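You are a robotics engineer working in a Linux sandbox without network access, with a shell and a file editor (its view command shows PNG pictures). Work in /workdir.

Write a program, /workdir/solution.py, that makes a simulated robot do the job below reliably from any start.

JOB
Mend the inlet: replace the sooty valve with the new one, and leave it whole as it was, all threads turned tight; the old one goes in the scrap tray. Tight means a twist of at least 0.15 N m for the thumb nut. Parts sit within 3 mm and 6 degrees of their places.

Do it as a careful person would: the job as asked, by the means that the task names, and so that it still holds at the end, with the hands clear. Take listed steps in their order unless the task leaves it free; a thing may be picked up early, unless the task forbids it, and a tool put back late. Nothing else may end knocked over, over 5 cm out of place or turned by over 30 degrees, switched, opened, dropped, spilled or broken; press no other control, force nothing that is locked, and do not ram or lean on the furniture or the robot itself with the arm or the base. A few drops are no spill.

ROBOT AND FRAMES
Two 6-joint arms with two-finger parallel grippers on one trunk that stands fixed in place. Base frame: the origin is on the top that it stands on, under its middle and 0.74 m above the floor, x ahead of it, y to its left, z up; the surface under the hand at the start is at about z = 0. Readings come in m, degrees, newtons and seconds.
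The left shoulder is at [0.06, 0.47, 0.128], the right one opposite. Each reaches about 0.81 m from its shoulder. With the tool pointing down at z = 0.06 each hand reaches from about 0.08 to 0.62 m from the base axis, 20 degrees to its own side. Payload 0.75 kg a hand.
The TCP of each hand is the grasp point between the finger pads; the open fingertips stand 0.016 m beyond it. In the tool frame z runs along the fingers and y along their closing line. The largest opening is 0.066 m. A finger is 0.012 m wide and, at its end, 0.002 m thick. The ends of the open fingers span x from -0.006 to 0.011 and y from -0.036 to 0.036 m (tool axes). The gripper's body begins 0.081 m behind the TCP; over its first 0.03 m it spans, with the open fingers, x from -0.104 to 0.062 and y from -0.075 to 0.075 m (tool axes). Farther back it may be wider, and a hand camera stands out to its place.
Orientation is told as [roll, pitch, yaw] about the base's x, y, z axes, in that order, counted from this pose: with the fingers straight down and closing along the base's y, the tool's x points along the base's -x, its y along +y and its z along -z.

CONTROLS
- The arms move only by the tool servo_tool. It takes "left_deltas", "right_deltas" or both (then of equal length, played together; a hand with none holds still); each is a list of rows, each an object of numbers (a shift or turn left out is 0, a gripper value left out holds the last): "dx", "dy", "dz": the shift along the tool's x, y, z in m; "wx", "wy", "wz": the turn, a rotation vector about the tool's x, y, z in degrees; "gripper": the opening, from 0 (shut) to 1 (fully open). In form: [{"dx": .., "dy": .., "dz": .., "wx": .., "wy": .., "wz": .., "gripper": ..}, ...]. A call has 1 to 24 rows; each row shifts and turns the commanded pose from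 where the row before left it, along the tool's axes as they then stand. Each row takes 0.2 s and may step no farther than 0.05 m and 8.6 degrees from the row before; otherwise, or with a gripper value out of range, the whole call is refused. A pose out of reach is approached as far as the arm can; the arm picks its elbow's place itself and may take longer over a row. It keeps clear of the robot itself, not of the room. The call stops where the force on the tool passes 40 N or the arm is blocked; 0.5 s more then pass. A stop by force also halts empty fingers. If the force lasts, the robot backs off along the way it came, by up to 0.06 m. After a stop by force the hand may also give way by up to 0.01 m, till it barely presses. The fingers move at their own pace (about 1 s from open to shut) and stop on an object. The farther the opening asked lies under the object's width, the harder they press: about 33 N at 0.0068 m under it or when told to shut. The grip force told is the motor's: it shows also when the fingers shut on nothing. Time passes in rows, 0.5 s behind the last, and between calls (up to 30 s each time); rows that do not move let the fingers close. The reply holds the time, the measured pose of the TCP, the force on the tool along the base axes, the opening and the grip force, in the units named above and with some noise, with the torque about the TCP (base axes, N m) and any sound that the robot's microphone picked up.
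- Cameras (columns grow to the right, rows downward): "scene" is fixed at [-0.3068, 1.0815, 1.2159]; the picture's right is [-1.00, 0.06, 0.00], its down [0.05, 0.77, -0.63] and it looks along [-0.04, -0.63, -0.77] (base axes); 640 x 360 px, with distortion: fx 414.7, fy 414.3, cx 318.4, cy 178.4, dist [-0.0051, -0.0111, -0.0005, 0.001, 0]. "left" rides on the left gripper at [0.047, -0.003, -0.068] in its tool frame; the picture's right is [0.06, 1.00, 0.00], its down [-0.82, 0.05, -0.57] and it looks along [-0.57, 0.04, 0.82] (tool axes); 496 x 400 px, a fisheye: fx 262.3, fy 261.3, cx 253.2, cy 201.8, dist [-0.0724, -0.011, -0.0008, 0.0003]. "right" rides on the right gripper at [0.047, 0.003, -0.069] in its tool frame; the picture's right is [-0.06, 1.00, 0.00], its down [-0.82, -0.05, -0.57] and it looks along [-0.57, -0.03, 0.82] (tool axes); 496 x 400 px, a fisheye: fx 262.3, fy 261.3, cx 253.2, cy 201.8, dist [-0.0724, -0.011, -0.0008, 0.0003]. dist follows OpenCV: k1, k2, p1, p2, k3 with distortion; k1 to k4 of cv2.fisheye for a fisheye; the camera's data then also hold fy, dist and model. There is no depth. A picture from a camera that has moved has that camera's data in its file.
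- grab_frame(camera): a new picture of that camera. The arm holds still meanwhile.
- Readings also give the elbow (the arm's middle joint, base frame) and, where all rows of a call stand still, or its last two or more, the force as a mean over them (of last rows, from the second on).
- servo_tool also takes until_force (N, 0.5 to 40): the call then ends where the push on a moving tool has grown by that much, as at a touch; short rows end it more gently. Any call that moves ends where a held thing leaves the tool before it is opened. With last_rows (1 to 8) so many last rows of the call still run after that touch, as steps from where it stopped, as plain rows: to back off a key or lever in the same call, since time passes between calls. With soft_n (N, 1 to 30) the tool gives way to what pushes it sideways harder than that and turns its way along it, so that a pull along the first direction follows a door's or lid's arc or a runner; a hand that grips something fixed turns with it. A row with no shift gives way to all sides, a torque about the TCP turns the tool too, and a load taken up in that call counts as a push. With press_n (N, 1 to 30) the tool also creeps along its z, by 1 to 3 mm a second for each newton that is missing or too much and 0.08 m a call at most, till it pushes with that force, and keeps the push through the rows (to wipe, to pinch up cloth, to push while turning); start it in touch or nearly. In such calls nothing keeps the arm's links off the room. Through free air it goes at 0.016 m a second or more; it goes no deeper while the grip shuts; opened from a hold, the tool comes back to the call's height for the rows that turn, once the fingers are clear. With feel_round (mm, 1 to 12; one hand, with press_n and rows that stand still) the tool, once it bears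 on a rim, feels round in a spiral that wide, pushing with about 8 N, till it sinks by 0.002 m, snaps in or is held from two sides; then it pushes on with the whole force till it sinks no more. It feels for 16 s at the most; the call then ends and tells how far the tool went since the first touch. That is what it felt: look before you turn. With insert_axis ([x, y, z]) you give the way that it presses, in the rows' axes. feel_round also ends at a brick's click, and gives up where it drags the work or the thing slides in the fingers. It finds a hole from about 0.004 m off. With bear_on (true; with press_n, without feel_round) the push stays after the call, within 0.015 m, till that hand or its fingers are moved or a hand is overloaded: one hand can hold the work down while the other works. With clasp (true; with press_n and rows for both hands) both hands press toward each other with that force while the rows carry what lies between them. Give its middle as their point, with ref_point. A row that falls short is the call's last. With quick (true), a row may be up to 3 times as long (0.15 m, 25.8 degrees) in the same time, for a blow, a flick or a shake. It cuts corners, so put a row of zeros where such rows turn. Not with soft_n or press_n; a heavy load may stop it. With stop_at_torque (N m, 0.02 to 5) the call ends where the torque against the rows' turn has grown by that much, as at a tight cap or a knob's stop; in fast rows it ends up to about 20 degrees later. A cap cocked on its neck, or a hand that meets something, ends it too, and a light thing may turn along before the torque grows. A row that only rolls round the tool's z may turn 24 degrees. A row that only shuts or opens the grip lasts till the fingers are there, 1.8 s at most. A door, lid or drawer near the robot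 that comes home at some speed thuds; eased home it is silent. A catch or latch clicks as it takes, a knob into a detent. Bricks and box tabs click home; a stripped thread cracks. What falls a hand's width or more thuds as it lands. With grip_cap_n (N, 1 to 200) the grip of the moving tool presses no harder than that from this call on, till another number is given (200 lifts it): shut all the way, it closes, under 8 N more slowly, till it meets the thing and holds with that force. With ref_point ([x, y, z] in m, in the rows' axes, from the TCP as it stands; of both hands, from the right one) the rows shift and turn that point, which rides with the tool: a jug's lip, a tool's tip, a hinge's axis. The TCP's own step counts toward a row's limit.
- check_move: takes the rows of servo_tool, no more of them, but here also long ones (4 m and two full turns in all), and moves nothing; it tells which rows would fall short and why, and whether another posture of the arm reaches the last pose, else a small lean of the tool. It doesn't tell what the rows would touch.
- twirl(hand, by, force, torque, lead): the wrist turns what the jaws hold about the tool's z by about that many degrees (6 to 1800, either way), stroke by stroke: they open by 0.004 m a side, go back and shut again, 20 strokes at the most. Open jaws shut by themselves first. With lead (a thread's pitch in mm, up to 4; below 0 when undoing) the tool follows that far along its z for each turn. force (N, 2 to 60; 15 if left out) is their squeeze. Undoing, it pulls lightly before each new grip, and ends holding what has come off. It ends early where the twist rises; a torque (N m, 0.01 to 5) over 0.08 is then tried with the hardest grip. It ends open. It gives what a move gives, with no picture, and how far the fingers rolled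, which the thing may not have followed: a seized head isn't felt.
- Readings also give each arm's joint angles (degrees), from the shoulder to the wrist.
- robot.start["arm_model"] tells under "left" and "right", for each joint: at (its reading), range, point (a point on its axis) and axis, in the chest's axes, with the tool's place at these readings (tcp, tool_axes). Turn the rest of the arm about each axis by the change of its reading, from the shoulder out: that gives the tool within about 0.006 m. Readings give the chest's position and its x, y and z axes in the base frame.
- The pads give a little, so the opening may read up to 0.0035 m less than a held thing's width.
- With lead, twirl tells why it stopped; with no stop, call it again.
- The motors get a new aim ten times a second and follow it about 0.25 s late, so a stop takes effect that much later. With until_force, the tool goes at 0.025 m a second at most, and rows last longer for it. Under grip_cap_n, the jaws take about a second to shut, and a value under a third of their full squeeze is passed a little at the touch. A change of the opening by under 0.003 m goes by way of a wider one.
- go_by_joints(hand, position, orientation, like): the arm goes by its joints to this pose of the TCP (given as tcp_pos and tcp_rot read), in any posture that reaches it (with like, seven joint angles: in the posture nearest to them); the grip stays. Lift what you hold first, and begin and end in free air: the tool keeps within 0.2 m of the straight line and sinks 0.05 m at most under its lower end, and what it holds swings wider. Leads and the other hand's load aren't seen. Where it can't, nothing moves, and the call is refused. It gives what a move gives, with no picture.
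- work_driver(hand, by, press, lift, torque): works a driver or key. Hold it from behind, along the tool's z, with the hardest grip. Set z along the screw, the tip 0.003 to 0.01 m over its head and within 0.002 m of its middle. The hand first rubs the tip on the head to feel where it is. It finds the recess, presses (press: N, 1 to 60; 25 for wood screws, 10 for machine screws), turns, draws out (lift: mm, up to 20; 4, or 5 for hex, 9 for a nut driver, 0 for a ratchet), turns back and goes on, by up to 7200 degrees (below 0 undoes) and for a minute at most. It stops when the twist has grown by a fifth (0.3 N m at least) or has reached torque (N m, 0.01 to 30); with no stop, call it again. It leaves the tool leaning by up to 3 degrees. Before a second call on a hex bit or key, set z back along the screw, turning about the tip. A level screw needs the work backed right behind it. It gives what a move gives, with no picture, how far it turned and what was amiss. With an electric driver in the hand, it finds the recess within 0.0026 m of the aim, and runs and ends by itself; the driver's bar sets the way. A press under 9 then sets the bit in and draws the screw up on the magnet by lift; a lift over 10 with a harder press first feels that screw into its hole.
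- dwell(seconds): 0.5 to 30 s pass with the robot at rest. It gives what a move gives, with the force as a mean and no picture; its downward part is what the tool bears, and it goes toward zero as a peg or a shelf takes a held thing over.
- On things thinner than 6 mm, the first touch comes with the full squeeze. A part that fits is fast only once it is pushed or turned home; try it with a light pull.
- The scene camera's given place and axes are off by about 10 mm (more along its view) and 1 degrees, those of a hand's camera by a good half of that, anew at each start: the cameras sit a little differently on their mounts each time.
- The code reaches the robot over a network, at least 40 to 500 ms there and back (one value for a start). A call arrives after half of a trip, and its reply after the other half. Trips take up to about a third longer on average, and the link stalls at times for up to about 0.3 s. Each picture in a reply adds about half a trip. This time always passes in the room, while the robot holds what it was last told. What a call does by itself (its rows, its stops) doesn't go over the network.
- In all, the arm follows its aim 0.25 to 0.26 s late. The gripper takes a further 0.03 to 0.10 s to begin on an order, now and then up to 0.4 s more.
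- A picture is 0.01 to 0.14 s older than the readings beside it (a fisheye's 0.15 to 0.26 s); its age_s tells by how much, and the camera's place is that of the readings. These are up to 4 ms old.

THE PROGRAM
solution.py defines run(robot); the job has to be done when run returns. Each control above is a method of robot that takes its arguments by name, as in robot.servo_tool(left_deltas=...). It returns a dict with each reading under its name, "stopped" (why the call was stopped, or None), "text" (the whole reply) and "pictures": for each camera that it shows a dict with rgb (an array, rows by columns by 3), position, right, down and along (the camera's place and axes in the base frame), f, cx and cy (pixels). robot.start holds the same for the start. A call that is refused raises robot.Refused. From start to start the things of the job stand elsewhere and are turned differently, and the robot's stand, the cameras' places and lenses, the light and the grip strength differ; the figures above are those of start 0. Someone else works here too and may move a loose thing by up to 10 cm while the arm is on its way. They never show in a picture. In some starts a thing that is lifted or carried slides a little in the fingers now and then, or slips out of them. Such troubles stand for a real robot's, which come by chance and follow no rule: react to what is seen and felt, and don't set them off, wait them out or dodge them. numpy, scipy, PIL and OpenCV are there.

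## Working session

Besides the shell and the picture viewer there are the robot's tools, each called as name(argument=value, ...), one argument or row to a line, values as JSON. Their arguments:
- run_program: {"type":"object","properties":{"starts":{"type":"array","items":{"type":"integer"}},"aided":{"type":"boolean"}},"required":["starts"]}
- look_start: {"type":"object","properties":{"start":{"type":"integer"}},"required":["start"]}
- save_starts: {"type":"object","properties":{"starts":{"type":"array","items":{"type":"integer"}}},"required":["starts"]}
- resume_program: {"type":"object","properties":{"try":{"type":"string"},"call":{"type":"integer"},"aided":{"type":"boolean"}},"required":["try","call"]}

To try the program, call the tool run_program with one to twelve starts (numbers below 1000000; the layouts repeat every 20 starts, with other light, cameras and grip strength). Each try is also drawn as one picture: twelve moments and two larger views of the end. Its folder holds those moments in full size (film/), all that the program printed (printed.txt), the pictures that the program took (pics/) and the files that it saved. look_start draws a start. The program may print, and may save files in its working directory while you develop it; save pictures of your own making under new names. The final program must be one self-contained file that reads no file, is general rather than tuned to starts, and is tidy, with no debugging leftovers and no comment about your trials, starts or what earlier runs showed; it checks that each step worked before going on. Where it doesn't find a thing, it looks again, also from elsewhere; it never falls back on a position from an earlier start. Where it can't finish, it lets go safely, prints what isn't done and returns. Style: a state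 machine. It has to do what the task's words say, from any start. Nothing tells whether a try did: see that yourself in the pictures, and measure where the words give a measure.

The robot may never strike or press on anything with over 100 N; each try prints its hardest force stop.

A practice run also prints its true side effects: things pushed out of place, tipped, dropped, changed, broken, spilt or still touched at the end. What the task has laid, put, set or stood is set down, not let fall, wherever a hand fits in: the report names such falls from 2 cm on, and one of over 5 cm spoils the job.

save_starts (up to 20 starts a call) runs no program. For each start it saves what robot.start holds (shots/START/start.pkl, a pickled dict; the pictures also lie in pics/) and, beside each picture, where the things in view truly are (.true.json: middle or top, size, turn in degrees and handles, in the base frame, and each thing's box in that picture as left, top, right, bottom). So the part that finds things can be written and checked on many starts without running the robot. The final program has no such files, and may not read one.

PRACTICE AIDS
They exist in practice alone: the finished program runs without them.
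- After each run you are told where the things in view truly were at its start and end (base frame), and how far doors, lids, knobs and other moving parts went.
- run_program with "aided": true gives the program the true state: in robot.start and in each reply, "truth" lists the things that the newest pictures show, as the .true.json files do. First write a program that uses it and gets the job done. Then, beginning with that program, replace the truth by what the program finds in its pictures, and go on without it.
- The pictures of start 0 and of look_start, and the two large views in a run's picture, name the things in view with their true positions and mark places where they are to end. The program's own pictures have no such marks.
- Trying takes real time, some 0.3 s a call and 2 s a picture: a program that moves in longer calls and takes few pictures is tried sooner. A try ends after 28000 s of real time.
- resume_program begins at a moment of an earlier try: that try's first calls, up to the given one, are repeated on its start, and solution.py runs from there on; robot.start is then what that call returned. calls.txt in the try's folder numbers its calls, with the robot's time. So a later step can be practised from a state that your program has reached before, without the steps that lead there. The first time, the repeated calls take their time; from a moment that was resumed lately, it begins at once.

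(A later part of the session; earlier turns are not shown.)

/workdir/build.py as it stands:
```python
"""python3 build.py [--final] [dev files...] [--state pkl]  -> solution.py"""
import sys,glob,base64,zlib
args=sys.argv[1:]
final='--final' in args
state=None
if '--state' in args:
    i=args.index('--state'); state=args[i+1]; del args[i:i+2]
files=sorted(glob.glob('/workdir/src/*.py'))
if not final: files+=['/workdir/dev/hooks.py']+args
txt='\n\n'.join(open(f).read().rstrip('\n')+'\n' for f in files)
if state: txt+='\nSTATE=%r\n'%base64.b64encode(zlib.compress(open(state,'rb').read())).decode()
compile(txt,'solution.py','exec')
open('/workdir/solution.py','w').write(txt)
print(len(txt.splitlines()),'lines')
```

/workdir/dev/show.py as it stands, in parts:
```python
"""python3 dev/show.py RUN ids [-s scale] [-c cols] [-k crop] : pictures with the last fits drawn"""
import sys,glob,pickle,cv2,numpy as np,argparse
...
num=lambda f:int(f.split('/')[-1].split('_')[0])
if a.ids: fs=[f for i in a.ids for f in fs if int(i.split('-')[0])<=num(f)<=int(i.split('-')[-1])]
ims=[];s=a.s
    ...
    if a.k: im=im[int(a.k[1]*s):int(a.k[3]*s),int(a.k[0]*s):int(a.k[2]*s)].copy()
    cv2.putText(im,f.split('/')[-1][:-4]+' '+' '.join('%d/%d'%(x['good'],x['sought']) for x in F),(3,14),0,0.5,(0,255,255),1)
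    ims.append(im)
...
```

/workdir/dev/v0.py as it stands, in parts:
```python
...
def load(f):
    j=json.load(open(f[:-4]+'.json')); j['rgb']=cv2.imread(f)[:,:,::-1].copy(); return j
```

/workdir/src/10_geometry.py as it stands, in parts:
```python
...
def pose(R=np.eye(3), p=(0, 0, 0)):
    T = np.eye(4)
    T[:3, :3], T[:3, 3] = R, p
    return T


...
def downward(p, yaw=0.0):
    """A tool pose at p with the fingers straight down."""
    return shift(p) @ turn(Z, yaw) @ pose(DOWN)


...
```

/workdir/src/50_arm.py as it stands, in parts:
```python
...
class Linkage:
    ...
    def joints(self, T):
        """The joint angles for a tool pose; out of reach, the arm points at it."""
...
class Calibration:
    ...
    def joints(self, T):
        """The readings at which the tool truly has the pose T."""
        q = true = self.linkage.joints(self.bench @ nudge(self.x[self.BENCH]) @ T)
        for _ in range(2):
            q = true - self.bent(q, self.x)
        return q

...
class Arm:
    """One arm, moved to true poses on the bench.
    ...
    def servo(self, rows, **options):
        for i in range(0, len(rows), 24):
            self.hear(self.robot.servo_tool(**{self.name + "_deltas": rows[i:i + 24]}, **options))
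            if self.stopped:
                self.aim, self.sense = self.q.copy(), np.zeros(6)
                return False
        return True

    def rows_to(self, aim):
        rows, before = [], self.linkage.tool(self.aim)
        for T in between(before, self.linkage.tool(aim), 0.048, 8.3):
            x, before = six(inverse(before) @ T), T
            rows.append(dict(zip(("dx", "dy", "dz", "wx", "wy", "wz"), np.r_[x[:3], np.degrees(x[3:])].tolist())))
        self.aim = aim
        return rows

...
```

View /workdir/tmp/m.png

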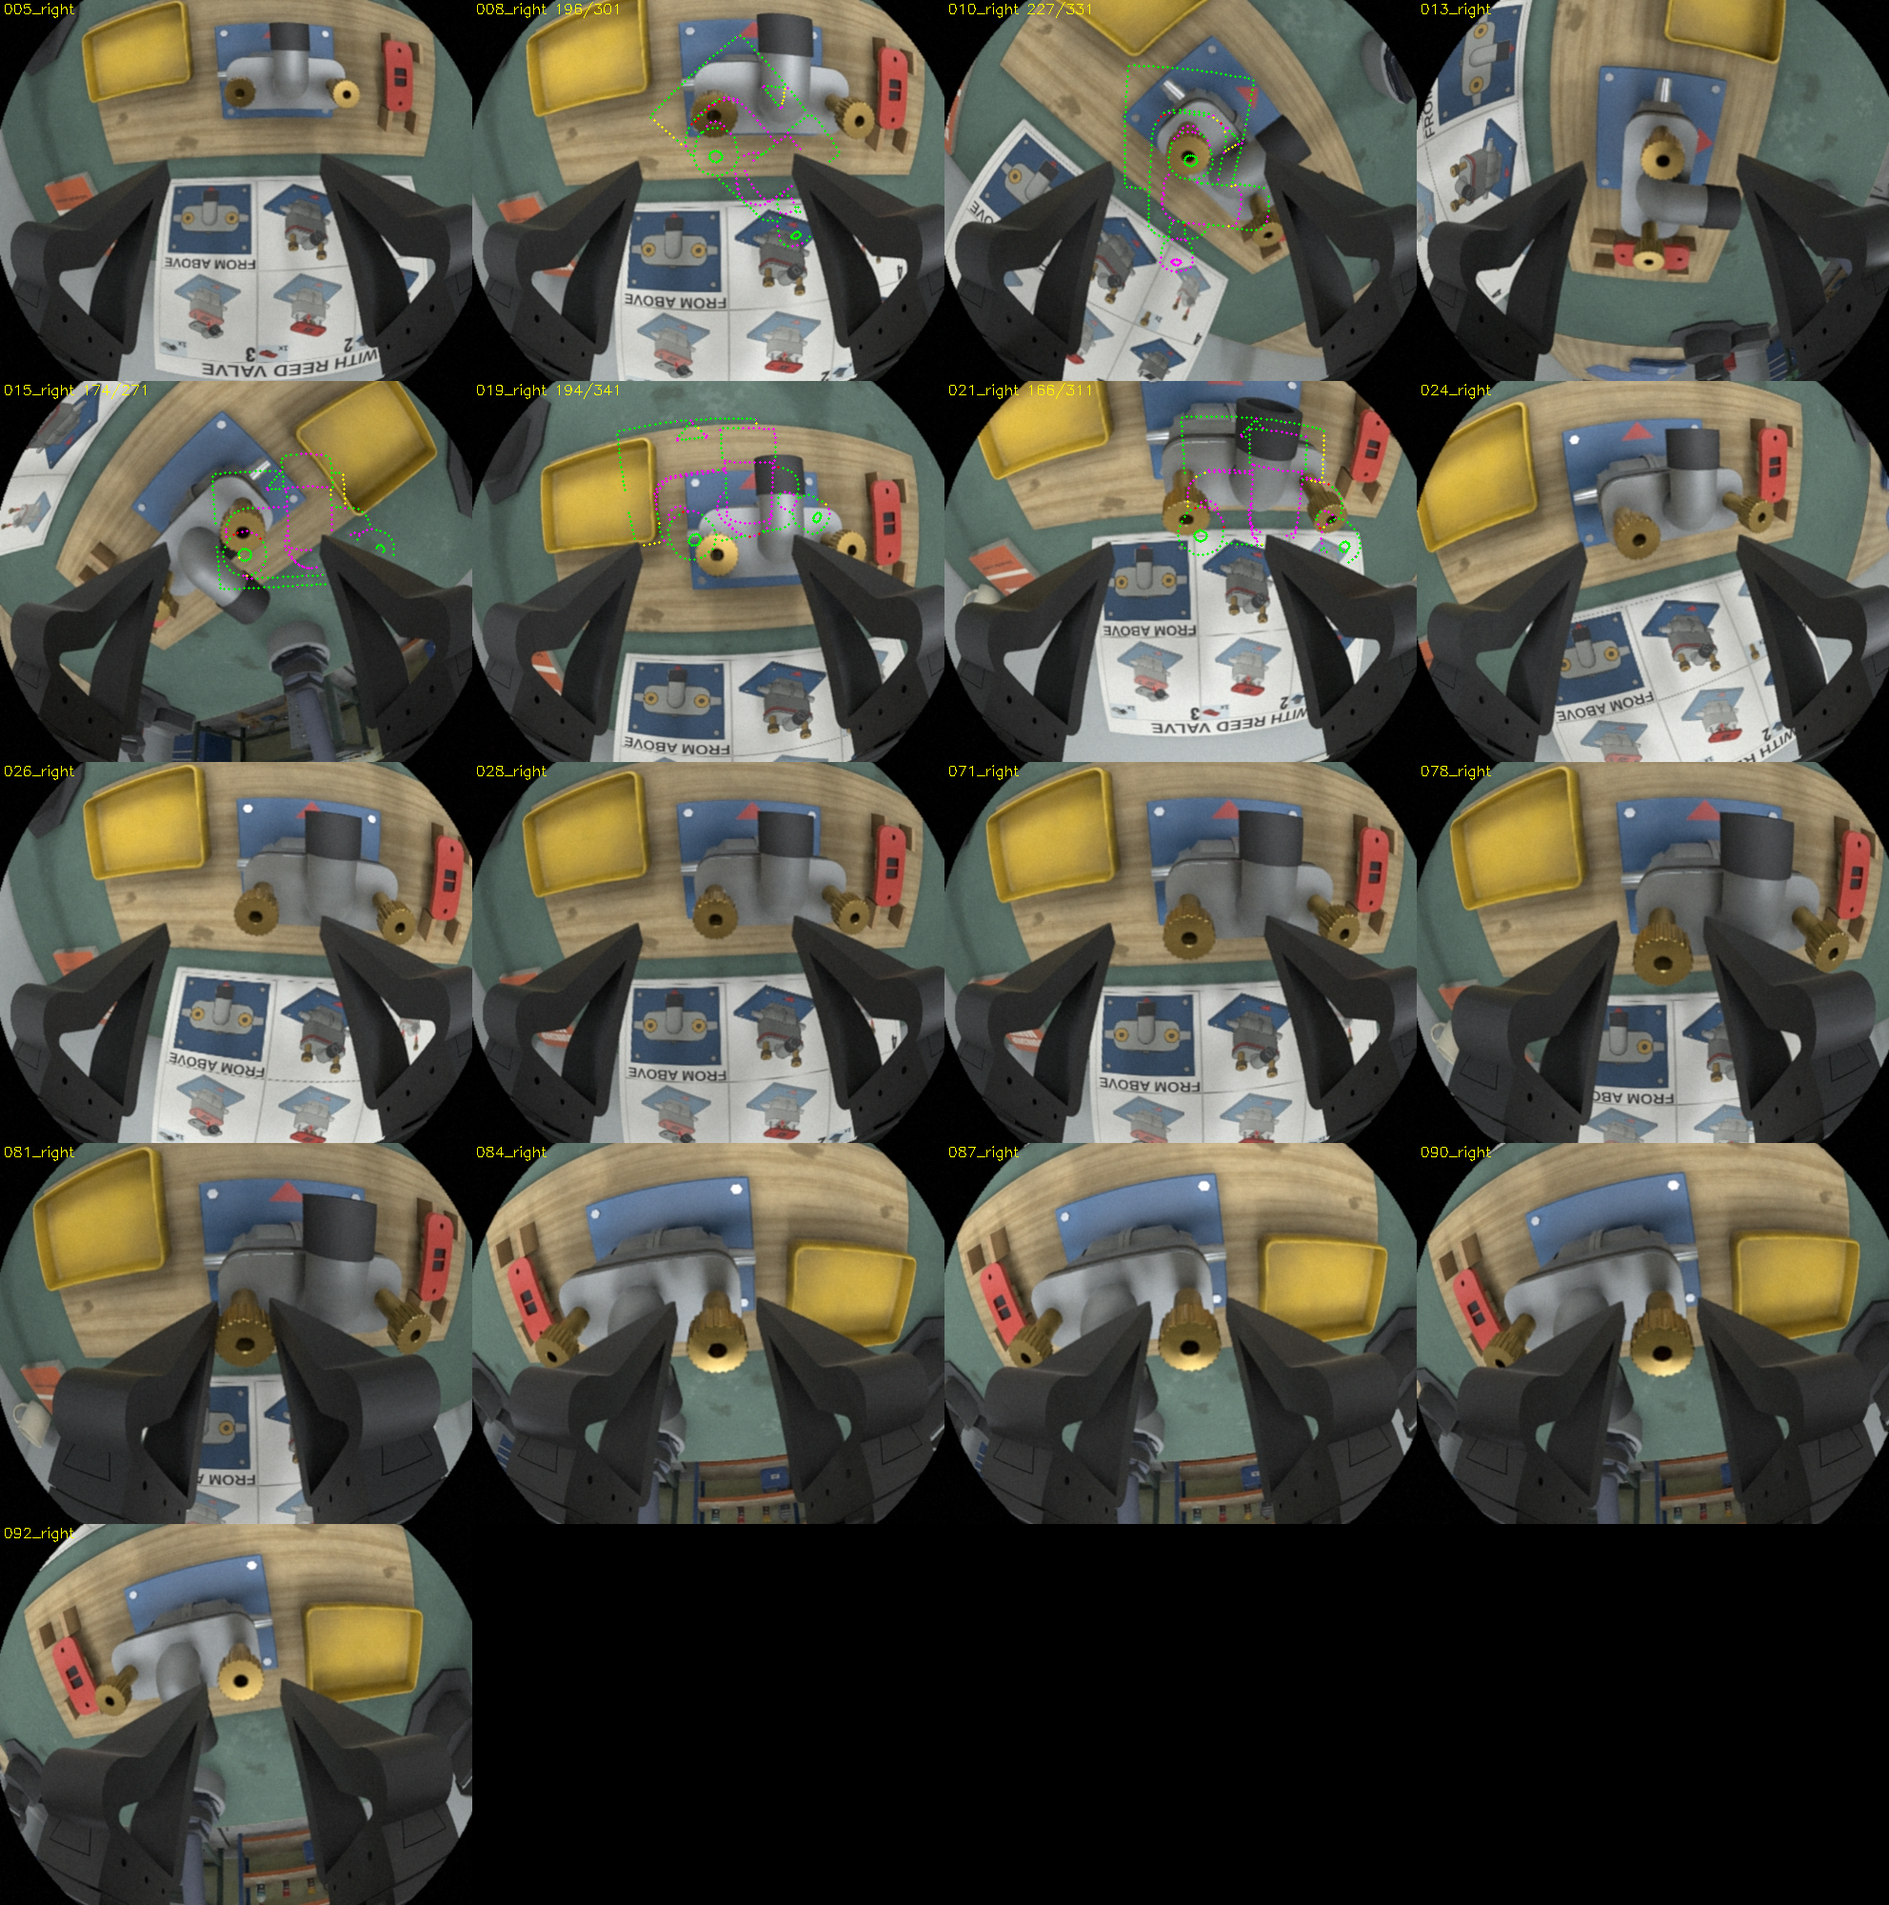

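```bash
cd /workdir && cat runs/005_start0/calls.txt | sed -n '1,12p;60,80p'; python3 - <<'EOF'
import pickle,numpy as np
np.set_printoptions(linewidth=220,suppress=True,precision=2)
L=pickle.load(open('runs/005_start0/log.pkl','rb'))
for m in L['moves']:
    print(m['n'],m['arm'][0],'want',np.degrees(m['goal']-m['q0']),'miss',np.degrees(m['q']-m['goal']),'band',np.degrees(m['band']),'xyz',m['miss'][:3]*1e3)
EOF
```

```text
1 3.5 s servo_tool
2 6.1 s servo_tool
3 9.4 s servo_tool
4 9.5 s grab_frame
5 11.9 s servo_tool
6 12.0 s grab_frame
7 15.3 s servo_tool
8 15.4 s grab_frame
9 18.8 s servo_tool
10 18.9 s grab_frame
11 21.9 s servo_tool
12 22.0 s grab_frame
60 85.9 s servo_tool
61 87.7 s servo_tool
62 88.8 s servo_tool
63 90.0 s servo_tool
64 90.1 s grab_frame
65 92.3 s servo_tool
66 92.3 s grab_frame
67 144.6 s twirl
68 144.7 s grab_frame
69 205.2 s twirl
70 205.2 s grab_frame
71 267.4 s twirl
72 267.5 s grab_frame
73 270.1 s servo_tool
74 270.1 s grab_frame
75 275.6 s servo_tool
76 278.3 s servo_tool
1 l want [-17.26 -14.9   15.64  -0.11  -1.44 -17.59] miss [-0.15 -0.19  0.05 -0.01 -0.18 -0.25] band [0.2  0.65 0.45 0.3  0.4  0.35] xyz [-0.2 -0.4  0.3]
2 r want [-31.7  -29.99  25.9    0.02   3.3  -31.49] miss [-0.7  -0.37  0.2   0.5   0.03 -0.34] band [0.2  0.65 0.45 0.3  0.4  0.35] xyz [-1.4 -0.8  0.1]
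3 r want [ 42.59  46.62 -36.91  -0.5   -9.56  42.24] miss [ 0.16  0.75 -0.26 -0.36  0.12 -0.08] band [0.2  0.65 0.45 0.3  0.4  0.35] xyz [ 1.   1.6 -4.1]
5 r want [ -1.11  -2.28  13.71   1.26 -13.19  -1.51] miss [-0.03  0.41  0.    0.03  0.03 -0.16] band [0.2  0.65 0.45 0.3  0.4  0.35] xyz [ 0.26  0.18 -2.96]
7 r want [  2.34  -2.29   3.53   0.05  -1.64 -47.38] miss [ 0.03 -0.44  0.3   0.17 -0.28  0.08] band [0.2  0.65 0.45 0.3  0.4  0.35] xyz [-1.   -0.21  1.49]
9 r want [ -0.08   0.43  -0.3   -0.     0.23 -50.18] miss [-0.17  0.06 -0.14 -0.3   0.39 -0.02] band [0.2  0.65 0.45 0.3  0.4  0.35] xyz [ 1.59 -1.79  0.29]
11 r want [  0.09  -0.2    0.29   0.45  -0.67 -40.16] miss [ 0.27 -0.18  0.42  0.24 -0.5  -0.05] band [0.2  0.65 0.45 0.3  0.4  0.35] xyz [-2.44  1.22 -0.91]
14 r want [ -7.94   7.87  -8.99  15.45  13.56 132.67] miss [-0.08  0.34 -0.69 -0.08  0.62  0.48] band [0.2  0.65 0.45 0.3  0.4  0.35] xyz [1.24 0.16 1.14]
16 r want [ 16.98 -13.24  18.42 -35.28 -23.99  20.65] miss [ 0.31 -0.13  0.39 -0.41 -0.46  0.45] band [0.2  0.65 0.45 0.3  0.4  0.35] xyz [-0.87  0.61 -0.71]
18 r want [-15.    -5.1    5.95  32.64 -10.26 -23.95] miss [-0.25 -0.03  0.12  0.22  0.1  -0.37] band [0.2  0.65 0.45 0.3  0.4  0.35] xyz [ 0.47 -1.16 -0.47]
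20 r want [  7.99  16.53 -23.46 -17.4   31.76  12.39] miss [ 0.07  0.02 -0.23 -0.19  0.13  0.09] band [0.2  0.65 0.45 0.3  0.4  0.35] xyz [0.33 0.36 1.06]
22 r want [ -2.36  -6.07   8.05   4.82 -10.87  -2.32] miss [-0.18 -0.01  0.28  0.45 -0.31 -0.37] band [0.2  0.65 0.45 0.3  0.4  0.35] xyz [-0.27  0.08 -1.37]
24 r want [ 0.07 -0.08  0.22 -0.47 -0.06  0.26] miss [ 0.09  0.17 -0.31 -0.33  0.18  0.47] band [0.2  0.65 0.45 0.3  0.4  0.35] xyz [0.82 0.42 0.43]
25 r want [-0.09 -0.17  0.31  0.33 -0.18 -0.47] miss [ 0.07  0.11 -0.03 -0.19  0.16  0.04] band [0.16 0.65 0.45 0.14 0.4  0.11] xyz [ 0.01 -0.39 -0.56]
26 r want [-0.07 -0.11  0.03  0.19 -0.16 -0.04] miss [-0.01  0.03 -0.03  0.14  0.07 -0.07] band [0.19 0.65 0.45 0.23 0.4  0.13] xyz [-0.4   0.11 -0.1 ]
27 r want [ 1.45  0.04 -1.7  -0.14  1.58  1.51] miss [-0.07 -0.08  0.05  0.19  0.13 -0.1 ] band [0.19 0.65 0.45 0.23 0.4  0.13] xyz [-0.47 -0.58  0.34]
28 r want [ 0.07  0.08 -0.05 -0.19 -0.13  0.1 ] miss [-0.04 -0.03 -0.11 -0.07 -0.13 -0.05] band [0.23 0.69 0.47 0.33 0.34 0.18] xyz [0.83 0.53 0.83]
29 r want [0.04 0.03 0.11 0.07 0.13 0.05] miss [ 0.01 -0.06  0.43  0.13  0.03 -0.01] band [0.23 0.69 0.47 0.33 0.27 0.18] xyz [-1.36 -1.4  -1.83]
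30 r want [-0.01  0.06 -0.43 -0.13 -0.03  0.01] miss [ 0.09  0.21 -0.39 -0.17  0.08  0.09] band [0.23 0.69 0.26 0.26 0.26 0.18] xyz [0.65 1.34 0.54]
31 r want [-0.09 -0.21  0.39  0.17 -0.08 -0.09] miss [-0.2   0.03 -0.27  0.16 -0.02 -0.23] band [0.23 0.69 0.06 0.18 0.29 0.18] xyz [1.32 0.63 1.21]
32 r want [-1.09  0.14  1.27 -0.16 -1.15 -1.07] miss [ 0.01 -0.11  0.31  0.09 -0.26 -0.05] band [0.12 0.71 0.2  0.1  0.29 0.07] xyz [-0.57 -0.22 -0.82]
33 r want [-0.01  0.11 -0.31 -0.09  0.26  0.05] miss [-0.01 -0.12  0.11 -0.02  0.35 -0.04] band [0.12 0.76 0.2  0.14 0.29 0.07] xyz [-0.75 -1.61  0.32]
34 r want [ 0.01  0.12 -0.11  0.02 -0.35  0.04] miss [ 0.01  0.21 -0.1  -0.18 -0.11 -0.01] band [0.12 0.76 0.25 0.14 0.12 0.09] xyz [ 0.94  0.59 -1.  ]
35 r want [-0.01 -0.21  0.1   0.18  0.11  0.01] miss [ 0.03 -0.29 -0.08  0.07 -0.05 -0.02] band [0.12 0.76 0.25 0.14 0.07 0.09] xyz [-0.26  0.4   2.45]
36 r want [-0.03  0.29  0.08 -0.07  0.05  0.02] miss [-0.02 -0.02  0.2   0.04 -0.16 -0.07] band [0.12 0.62 0.3  0.11 0.09 0.09] xyz [-0.17 -0.22 -0.92]
37 r want [-0.5   1.5  -0.66 -0.04 -0.86 -0.45] miss [-0.02  0.05  0.12  0.04  0.09 -0.09] band [0.12 0.63 0.3  0.13 0.09 0.09] xyz [-0.4  -0.66 -0.99]
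38 r want [ 0.02 -0.05 -0.12 -0.04 -0.09  0.09] miss [-0.02  0.1  -0.08 -0.04 -0.04  0.42] band [0.12 0.63 0.36 0.13 0.14 0.05] xyz [ 0.5   0.35 -0.31]
39 r want [ 0.02 -0.1   0.08  0.04  0.04 -0.42] miss [-0.01 -0.09  0.04  0.02 -0.06  0.12] band [0.12 0.68 0.36 0.13 0.14 0.05] xyz [ 0.   -0.05  0.38]
40 r want [ 0.21 -1.78  0.8  -0.02  1.09  0.08] miss [ 0.14  0.14 -0.22  0.    0.2  -0.2 ] band [0.12 0.68 0.33 0.12 0.17 0.11] xyz [-0.67  0.77  0.16]
41 r want [-0.14 -0.14  0.22 -0.   -0.2   0.2 ] miss [ 0.05 -0.14  0.13 -0.02 -0.23  0.01] band [0.06 0.68 0.33 0.12 0.17 0.21] xyz [-0.18  0.27  0.33]
42 r want [ 1.3   0.82 -1.    0.02  0.42  1.34] miss [-0.03 -0.14  0.32 -0.21 -0.19  0.05] band [0.08 0.68 0.33 0.12 0.05 0.21] xyz [ 0.44 -1.1  -0.7 ]
43 r want [ 0.03  0.14 -0.32  0.21  0.19 -0.05] miss [-0.03  0.   -0.15  0.11  0.2   0.03] band [0.1  0.75 0.49 0.12 0.15 0.21] xyz [-0.16  0.    0.78]
44 r want [ 0.03 -0.    0.15 -0.11 -0.2  -0.03] miss [-0.02  0.03  0.06  0.06  0.05  0.04] band [0.1  0.75 0.49 0.12 0.15 0.23] xyz [-0.26 -0.31 -0.51]
45 r want [ 0.02 -0.03 -0.06 -0.06 -0.05 -0.04] miss [-0.06  0.02 -0.43 -0.01  0.06 -0.2 ] band [0.1  0.75 0.46 0.15 0.17 0.23] xyz [1.13 1.12 2.15]
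46 r want [ 0.06 -0.02  0.43  0.01 -0.06  0.2 ] miss [ 0.01  0.04  0.03 -0.08 -0.12  0.28] band [0.1  0.75 0.25 0.15 0.17 0.23] xyz [ 0.34  0.2  -0.42]
47 r want [-0.97 -0.61  1.24  0.08 -0.57 -1.24] miss [-0.05  0.12  0.03  0.12  0.15 -0.31] band [0.1  0.75 0.23 0.15 0.17 0.09] xyz [-0.34 -0.41 -1.03]
48 r want [ 0.05 -0.12 -0.03 -0.12 -0.15  0.31] miss [-0.01 -0.25  0.1  -0.07 -0.24  0.14] band [0.07 0.81 0.23 0.09 0.17 0.05] xyz [0.37 0.01 1.23]
49 r want [ 0.01  0.25 -0.1   0.07  0.24 -0.14] miss [ 0.03  0.22  0.05 -0.12  0.23  0.2 ] band [0.08 0.81 0.28 0.05 0.17 0.05] xyz [-0.22 -0.81 -1.8 ]
50 r want [-0.03 -0.22 -0.05  0.12 -0.23 -0.2 ] miss [ 0.02  0.05  0.12  0.05 -0.14 -0.14] band [0.08 0.7  0.28 0.12 0.06 0.15] xyz [-0.23  0.19 -0.95]
51 r want [-0.02 -0.05 -0.12 -0.05  0.14  0.14] miss [ 0.02 -0.1   0.02  0.1   0.03 -0.14] band [0.09 0.72 0.28 0.12 0.05 0.15] xyz [-0.53 -0.    0.64]
52 r want [ 0.84  0.05 -0.76 -0.1   0.77  1.  ] miss [ 0.04  0.08  0.04 -0.08  0.06  0.01] band [0.09 0.72 0.28 0.16 0.05 0.22] xyz [-0.12 -0.23 -0.78]
53 r want [-0.04 -0.08 -0.04  0.08 -0.06 -0.01] miss [ 0.1  -0.05 -0.08  0.01  0.13  0.26] band [0.07 0.68 0.28 0.16 0.05 0.22] xyz [-0.72  0.18  0.8 ]
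54 r want [-0.1   0.05  0.08 -0.01 -0.13 -0.26] miss [ 0.05 -0.06 -0.02 -0.05 -0.19 -0.18] band [0.12 0.66 0.28 0.16 0.12 0.22] xyz [0.17 0.68 0.49]
55 r want [-0.05  0.06  0.02  0.05  0.19  0.18] miss [ 0.   -0.04 -0.03  0.03 -0.14 -0.04] band [0.12 0.68 0.29 0.16 0.12 0.13] xyz [0.17 0.58 0.48]
56 r want [-0.    0.04  0.03 -0.03  0.14  0.04] miss [-0.12 -0.01  0.13  0.06  0.02  0.14] band [0.12 0.68 0.29 0.16 0.19 0.15] xyz [ 0.26 -0.83 -0.59]
57 r want [-0.82  0.68  3.27 -0.06 -4.09 -1.08] miss [-0.04 -0.01 -0.03 -0.03  0.01 -0.05] band [0.12 0.68 0.29 0.19 0.19 0.15] xyz [ 0.37 -0.1   0.19]
59 r want [ 0.05  0.02  0.03  0.03 -0.01  0.03] miss [-0.02 -0.03 -0.03 -0.03  0.01  0.01] band [0.12 0.68 0.29 0.19 0.19 0.15] xyz [ 0.24 -0.03  0.34]
61 r want [ 0.02  0.62  2.34  0.03 -2.91 -0.01] miss [ 0.03  0.12 -0.21  0.02  0.17  0.09] band [0.12 0.68 0.29 0.19 0.19 0.15] xyz [-0.04  0.49  0.17]
62 r want [-0.03 -0.12  0.21 -0.02 -0.17 -0.09] miss [ 0.01 -0.01  0.06  0.03  0.04 -0.14] band [0.12 0.68 0.29 0.19 0.19 0.15] xyz [-0.34 -0.31 -0.22]
63 r want [-0.01  0.01 -0.06 -0.03 -0.04  0.14] miss [-0.    0.   -0.02  0.01  0.1   0.35] band [0.12 0.68 0.29 0.19 0.19 0.15] xyz [-0.14 -0.21  0.07]
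73 r want [-0.01 -1.18 -6.12 -0.    7.3   0.01] miss [-0.02  0.03  0.34  0.08 -0.1   0.03] band [0.12 0.68 0.28 0.19 0.19 0.05] xyz [-0.62 -0.78 -1.93]
76 r want [  0.41 -47.62  38.53  -0.16   8.02 173.98] miss [ 0.16 -0.74  0.18 -0.07 -0.41 -0.11] band [0.12 0.68 0.28 0.19 0.19 0.05] xyz [-0.34 -0.18  1.1 ]
```

```bash
cd /workdir && python3 - <<'EOF'
s=open('dev/show.py').read()
s=s.replace("if a.ids:","calls=[c[0] for c in L['calls'] if c[1]=='grab_frame'];fs=[f for f in fs if num(f)>0];order=dict(zip(fs,calls));fs=list(order);num=order.get\nif a.ids:")
s=s.replace("f.split('/')[-1][:-4]+' '","str(num(f))+f.split('_')[-1][0]+' '")
open('dev/show.py','w').write(s)
EOF
cat > dev/e2.py <<'EOF'
def main(robot):
    arms={h:Arm(robot,h) for h in('left','right')}
    def jmove(a,T):
        q=a.linkage.joints(T); rows=[]; q0=a.aim
        for t in np.arange(1,17)/16: rows+=a.rows_to(q0+(q-q0)*t)
        a.servo(rows+[{},{}])
    jmove(arms['left'],downward((.22,.42,.3)))
    a=arms['right']; jmove(a,downward((.28,-.09,.2)))
    c=a.aim.copy(); R=[]; B=np.radians([.2,.7,.45,.3,.4,.35]); rng=np.random.default_rng(1)
    def do(tag,aims):
        rows=[]
        for x in aims: rows+=a.rows_to(x)
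        a.servo(rows); R.append((tag,a.aim-c,a.q-c))
    for u in list(np.arange(0,2.4,.15))+list(np.arange(2.4,-2.4,-.15))+list(np.arange(-2.4,2.4,.15)): do('stair',[c+u*B])
    for amp,n in[(1.0,8),(1.4,8),(1.4,16),(2,16)]:
        for k in range(8):
            s=rng.choice([-1,1],6)
            do('off',[c+s*2.5*B,c+s*2.5*B,c])
            do(('dither',amp,n),[c+(-1)**i*B*amp*(1-.6*i/n) for i in range(n)]+[c])
    for n in(3,10):
        for k in range(8):
            s=rng.choice([-1,1],6)
            do('off',[c+s*2.5*B,c+s*2.5*B,c])
            do(('ramp',n),[c-3*B,c-3*B]+[c-B+2*B*(i+1)/n for i in range(n)]+[c+B,c])
    pickle.dump(R,open('id.pkl','wb'))
EOF
python3 build.py dev/e2.py
```

```text
772 lines
```

run_program(
  starts=[0,1,2],
  aided=true,
)

```text
start 0: the program ran to its end; ended at 269 s after 178 calls; force stops 0; side effects: none; picture: runs/006_start0/film.png
truly, at the start (base frame, m): new valve middle [0.248, 0.078, 0.03], turned -173.0 degrees; inlet manifold middle [0.245, -0.08, 0.13], turned -90.0 degrees; thumb nut middle [0.26, -0.042, 0.135], turned -90.0 degrees; thumb nut middle [0.26, -0.118, 0.135], turned -90.0 degrees; sooty valve middle [0.26, -0.08, 0.094], turned -90.0 degrees; scrap tray top [0.21, -0.255, 0.016], turned -90.0 degrees; scrap tray middle [0.21, -0.255, 0.027], turned -90.0 degrees; inlet housing middle [0.26, -0.08, 0.07], turned -90.0 degrees; reed valve board middle [0.26, -0.08, 0.021], turned -90.0 degrees; reed valve leaflet middle [0.517, -0.046, 0.133], turned -91.0 degrees; workshop manual middle [0.505, -0.48, 0.009], turned -84.0 degrees
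truly, at the end (base frame, m): new valve middle [0.248, 0.078, 0.03], turned -173.0 degrees; inlet manifold middle [0.245, -0.08, 0.13], turned -90.0 degrees; thumb nut middle [0.26, -0.042, 0.135], turned -90.0 degrees; thumb nut middle [0.26, -0.118, 0.135], turned -90.0 degrees; sooty valve middle [0.26, -0.08, 0.094], turned -90.0 degrees; scrap tray top [0.21, -0.255, 0.016], turned -90.0 degrees; inlet housing middle [0.26, -0.08, 0.07], turned -90.0 degrees; reed valve board middle [0.26, -0.08, 0.021], turned -90.0 degrees; scrap tray middle [0.21, -0.255, 0.027], turned -90.0 degrees; reed valve leaflet middle [0.517, -0.046, 0.133], turned -91.0 degrees
calls 178 pics 0 cpu 1

start 1: the program ran to its end; ended at 339 s after 178 calls; force stops 0; side effects: none; picture: runs/006_start1/film.png
truly, at the start (base frame, m): new valve middle [0.205, 0.18, 0.024], turned -6.0 degrees; inlet manifold middle [0.195, 0.02, 0.13], turned -90.0 degrees; thumb nut middle [0.21, 0.058, 0.135], turned -90.0 degrees; thumb nut middle [0.21, -0.018, 0.135], turned -90.0 degrees; sooty valve middle [0.21, 0.02, 0.094], turned -90.0 degrees; scrap tray top [0.16, -0.155, 0.016], turned -90.0 degrees; inlet housing middle [0.21, 0.02, 0.07], turned -90.0 degrees; reed valve leaflet middle [0.455, 0.086, 0.133], turned -87.0 degrees; reed valve board middle [0.21, 0.02, 0.021], turned -90.0 degrees; scrap tray middle [0.16, -0.155, 0.027], turned -90.0 degrees
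truly, at the end (base frame, m): new valve middle [0.205, 0.18, 0.024], turned -6.0 degrees; inlet manifold middle [0.195, 0.02, 0.13], turned -90.0 degrees; thumb nut middle [0.21, 0.058, 0.135], turned -90.0 degrees; thumb nut middle [0.21, -0.018, 0.135], turned -90.0 degrees; sooty valve middle [0.21, 0.02, 0.094], turned -90.0 degrees; scrap tray top [0.16, -0.155, 0.016], turned -90.0 degrees; inlet housing middle [0.21, 0.02, 0.07], turned -90.0 degrees; scrap tray middle [0.16, -0.155, 0.027], turned -90.0 degrees; reed valve board middle [0.21, 0.02, 0.021], turned -90.0 degrees; reed valve leaflet middle [0.455, 0.086, 0.133], turned -87.0 degrees; workshop manual middle [0.455, -0.38, 0.009], turned -84.0 degrees
calls 178 pics 0 cpu 1

start 2: the program ran to its end; ended at 271 s after 178 calls; force stops 0; side effects: none; picture: runs/006_start2/film.png
truly, at the start (base frame, m): new valve middle [0.082, 0.172, 0.021], turned 110.0 degrees; inlet manifold middle [0.195, -0.03, 0.13], turned -90.0 degrees; thumb nut middle [0.21, 0.008, 0.135], turned -90.0 degrees; thumb nut middle [0.21, -0.068, 0.135], turned -90.0 degrees; sooty valve middle [0.21, -0.03, 0.094], turned -90.0 degrees; scrap tray top [0.16, -0.205, 0.016], turned -90.0 degrees; inlet housing middle [0.21, -0.03, 0.07], turned -90.0 degrees; reed valve leaflet middle [0.452, -0.079, 0.133], turned -89.0 degrees; reed valve board middle [0.21, -0.03, 0.021], turned -90.0 degrees; scrap tray middle [0.16, -0.205, 0.027], turned -90.0 degrees; workshop manual middle [0.455, -0.43, 0.009], turned -84.0 degrees
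truly, at the end (base frame, m): new valve middle [0.082, 0.172, 0.021], turned 110.0 degrees; inlet manifold middle [0.195, -0.03, 0.13], turned -90.0 degrees; thumb nut middle [0.21, 0.008, 0.135], turned -90.0 degrees; thumb nut middle [0.21, -0.068, 0.135], turned -90.0 degrees; sooty valve middle [0.21, -0.03, 0.094], turned -90.0 degrees; scrap tray top [0.16, -0.205, 0.016], turned -90.0 degrees; inlet housing middle [0.21, -0.03, 0.07], turned -90.0 degrees; reed valve leaflet middle [0.452, -0.079, 0.133], turned -89.0 degrees; reed valve board middle [0.21, -0.03, 0.021], turned -90.0 degrees; scrap tray middle [0.16, -0.205, 0.027], turned -90.0 degrees; workshop manual middle [0.455, -0.43, 0.009], turned -84.0 degrees
calls 178 pics 0 cpu 1
```

```bash
cd /workdir && cat > dev/t7.py <<'EOF'
import pickle,numpy as np,glob,cv2
np.set_printoptions(linewidth=220,suppress=True,precision=2)
im=np.full((3*320,6*320,3),255,np.uint8)
for r,d in enumerate(sorted(glob.glob('runs/00[678]*'))):
    R=pickle.load(open(d+'/id.pkl','rb')); print(d)
    S=[(np.degrees(a),np.degrees(q)) for t,a,q in R if t=='stair']
    for j in range(6):
        m=max(abs(a[j]) for a,q in S)
        P=np.array([[j*320+160+a[j]/m*150,r*320+160-q[j]/m*150] for a,q in S]).astype(np.int32)
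        cv2.polylines(im,[P],False,(0,0,0)); [cv2.circle(im,tuple(p),2,(0,0,255),-1) for p in P]
        cv2.putText(im,'%.2f'%m,(j*320+5,r*320+15),0,.5,(255,0,0))
    tags=[]
    for t,a,q in R:
        if t not in tags and t not in('stair','off'): tags.append(t)
    for t in tags:
        Q=np.degrees([q for tt,a,q in R if tt==t]); print(t,Q.mean(0),Q.std(0))
cv2.imwrite('tmp/m.png',im)
EOF
python3 dev/t7.py
```

```text
runs/006_start0
('dither', 1.0, 8) [ 0.09  0.28  0.24 -0.08 -0.06 -0.05] [0.05 0.4  0.22 0.06 0.1  0.12]
('dither', 1.4, 8) [ 0.07  0.32  0.62 -0.12 -0.27 -0.14] [0.07 0.22 0.1  0.03 0.11 0.11]
('dither', 1.4, 16) [ 0.16  0.19  0.76 -0.28 -0.19  0.02] [0.03 0.24 0.18 0.1  0.12 0.07]
('dither', 2, 16) [ 0.21  0.41  0.42 -0.32  0.15  0.1 ] [0.07 0.08 0.12 0.07 0.16 0.14]
('ramp', 3) [ 0.37  0.29  0.44 -0.15  0.44  0.54] [0.04 0.12 0.16 0.08 0.17 0.17]
('ramp', 10) [0.44 0.15 0.38 0.02 0.86 0.66] [0.06 0.07 0.15 0.12 0.23 0.14]
runs/006_start1
('dither', 1.0, 8) [ 0.05 -0.2   0.69  0.03 -0.28 -0.03] [0.09 0.38 0.15 0.07 0.09 0.12]
('dither', 1.4, 8) [ 0.11 -0.19  1.18 -0.02 -0.6   0.01] [0.05 0.27 0.18 0.07 0.18 0.08]
('dither', 1.4, 16) [ 0.12 -0.25  1.1  -0.1  -0.4   0.02] [0.02 0.25 0.12 0.07 0.2  0.11]
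('dither', 2, 16) [ 0.19  0.13  0.54 -0.17  0.05 -0.02] [0.1  0.14 0.17 0.08 0.2  0.1 ]
('ramp', 3) [ 0.3  -0.06  0.72 -0.09  0.31  0.23] [0.06 0.11 0.16 0.02 0.11 0.17]
('ramp', 10) [ 0.4  -0.02  0.48  0.05  0.67  0.36] [0.06 0.1  0.2  0.06 0.26 0.12]
runs/006_start2
('dither', 1.0, 8) [ 0.19  0.07  0.35 -0.2  -0.12  0.06] [0.07 0.46 0.22 0.07 0.08 0.11]
('dither', 1.4, 8) [ 0.26  0.14  0.9  -0.22 -0.38  0.09] [0.04 0.34 0.26 0.08 0.17 0.06]
('dither', 1.4, 16) [ 0.21 -0.03  0.97 -0.29 -0.24 -0.06] [0.04 0.3  0.19 0.06 0.14 0.07]
('dither', 2, 16) [ 0.28  0.24  0.61 -0.41  0.03  0.03] [0.06 0.14 0.14 0.05 0.09 0.09]
('ramp', 3) [ 0.34  0.09  0.76 -0.17  0.3   0.18] [0.07 0.11 0.09 0.07 0.14 0.13]
('ramp', 10) [ 0.39 -0.    0.78 -0.03  0.5   0.18] [0.05 0.14 0.15 0.11 0.16 0.1 ]
```

View /workdir/tmp/m.png

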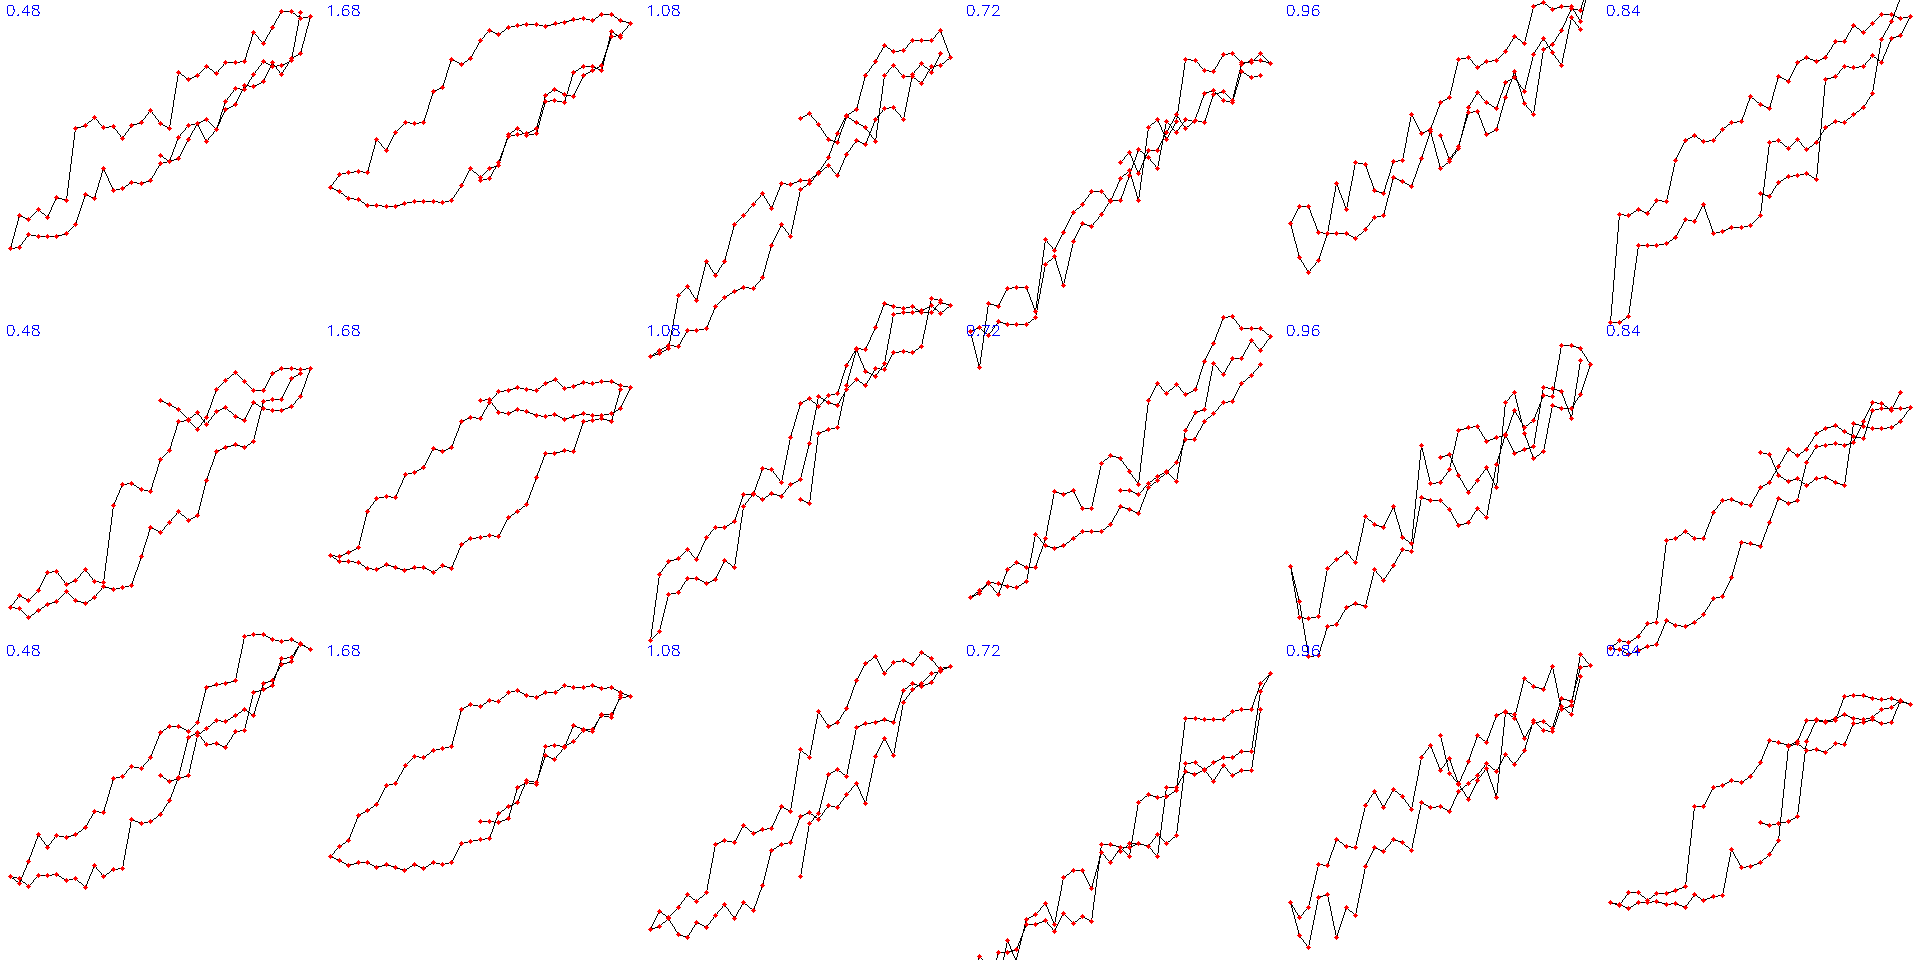

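```bash
cd /workdir
python3 - <<'EOF'
import json,glob,numpy as np
for s in range(20):
    T={}
    for f in glob.glob(f'shots/{s}/pics/*.true.json'):
        for t in json.load(open(f))['things']:
            if 'centre' in t: T[t['name']]=t
    h=np.array(T['inlet housing']['centre']);v=T.get('new valve')
    r=[round(min(np.linalg.norm([h[0]-.06,h[1]+y-sy*.47,.149+.2-.128]) for sy in(1,-1)),3) for y in(.038,-.038,0)]
    print(s,h[:2],r,(np.array(v['centre'])-[h[0],h[1],0]).round(3),v['yaw'],v['tilt'],v['foot_top_z'],[k for k in T if k not in('inlet housing','new valve','thumb nut','sooty valve','scrap tray','inlet manifold','reed valve board','reed valve leaflet','workshop manual')])
EOF
python3 dev/mont.py 002 43-49 -c 2 -s 2 -k 0 0 496 300
```

```text
0 [ 0.26 -0.08] [np.float64(0.522), np.float64(0.461), np.float64(0.491)] [-0.012  0.158  0.03 ] -173.0 5 [0.009, 0.051] []
1 [0.21 0.02] [np.float64(0.491), np.float64(0.525), np.float64(0.523)] [-0.005  0.16   0.024] -6.0 51 [-0.004, 0.052] []
2 [ 0.21 -0.03] [np.float64(0.534), np.float64(0.483), np.float64(0.515)] [-0.128  0.202  0.021] 110.0 80 [-0.004, 0.047] []
3 [0.31 0.02] [np.float64(0.53), np.float64(0.562), np.float64(0.56)] [-0.095  0.218  0.024] 43.0 51 [-0.004, 0.052] []
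4 [0.31 0.02] [np.float64(0.53), np.float64(0.562), np.float64(0.56)] [0.032 0.238 0.024] 152.0 51 [-0.004, 0.052] []
5 [ 0.31 -0.03] [np.float64(0.57), np.float64(0.522), np.float64(0.552)] [-0.018  0.144  0.03 ] 158.0 6 [0.008, 0.053] []
6 [0.36 0.02] [np.float64(0.556), np.float64(0.586), np.float64(0.584)] [-0.114  0.057  0.029] 74.0 0 [0.012, 0.045] []
7 [ 0.21 -0.03] [np.float64(0.534), np.float64(0.483), np.float64(0.515)] [0.019 0.264 0.021] 174.0 80 [-0.004, 0.047] []
8 [0.31 0.02] [np.float64(0.53), np.float64(0.562), np.float64(0.56)] [-0.074  0.247  0.029] 106.0 4 [0.009, 0.05] []
9 [0.26 0.02] [np.float64(0.509), np.float64(0.541), np.float64(0.54)] [-0.148  0.072  0.017] -166.0 0 [0.0, 0.033] []
10 [0.36 0.02] [np.float64(0.556), np.float64(0.586), np.float64(0.584)] [0.02  0.145 0.024] 30.0 51 [-0.004, 0.052] []
11 [ 0.26 -0.03] [np.float64(0.55), np.float64(0.5), np.float64(0.531)] [-0.174  0.164  0.012] -92.0 51 [-0.016, 0.04] []
12 [ 0.31 -0.08] [np.float64(0.543), np.float64(0.485), np.float64(0.513)] [-0.16   0.244  0.012] -130.0 51 [-0.016, 0.04] []
13 [0.31 0.02] [np.float64(0.53), np.float64(0.562), np.float64(0.56)] [-0.156  0.154  0.012] 137.0 51 [-0.016, 0.04] []
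14 [ 0.31 -0.03] [np.float64(0.57), np.float64(0.522), np.float64(0.552)] [-0.106  0.198  0.029] 119.0 0 [0.012, 0.045] []
15 [ 0.26 -0.03] [np.float64(0.55), np.float64(0.5), np.float64(0.531)] [-0.037  0.236  0.024] -142.0 51 [-0.004, 0.052] []
16 [0.26 0.02] [np.float64(0.509), np.float64(0.541), np.float64(0.54)] [-0.173  0.03   0.012] 100.0 51 [-0.016, 0.04] []
17 [ 0.26 -0.03] [np.float64(0.55), np.float64(0.5), np.float64(0.531)] [-0.118  0.116  0.029] -85.0 0 [0.012, 0.045] []
18 [0.26 0.02] [np.float64(0.509), np.float64(0.541), np.float64(0.54)] [-0.044  0.111  0.029] -177.0 0 [0.012, 0.045] []
19 [0.26 0.02] [np.float64(0.509), np.float64(0.541), np.float64(0.54)] [-0.125  0.194  0.021] -97.0 80 [-0.005, 0.047] []
```

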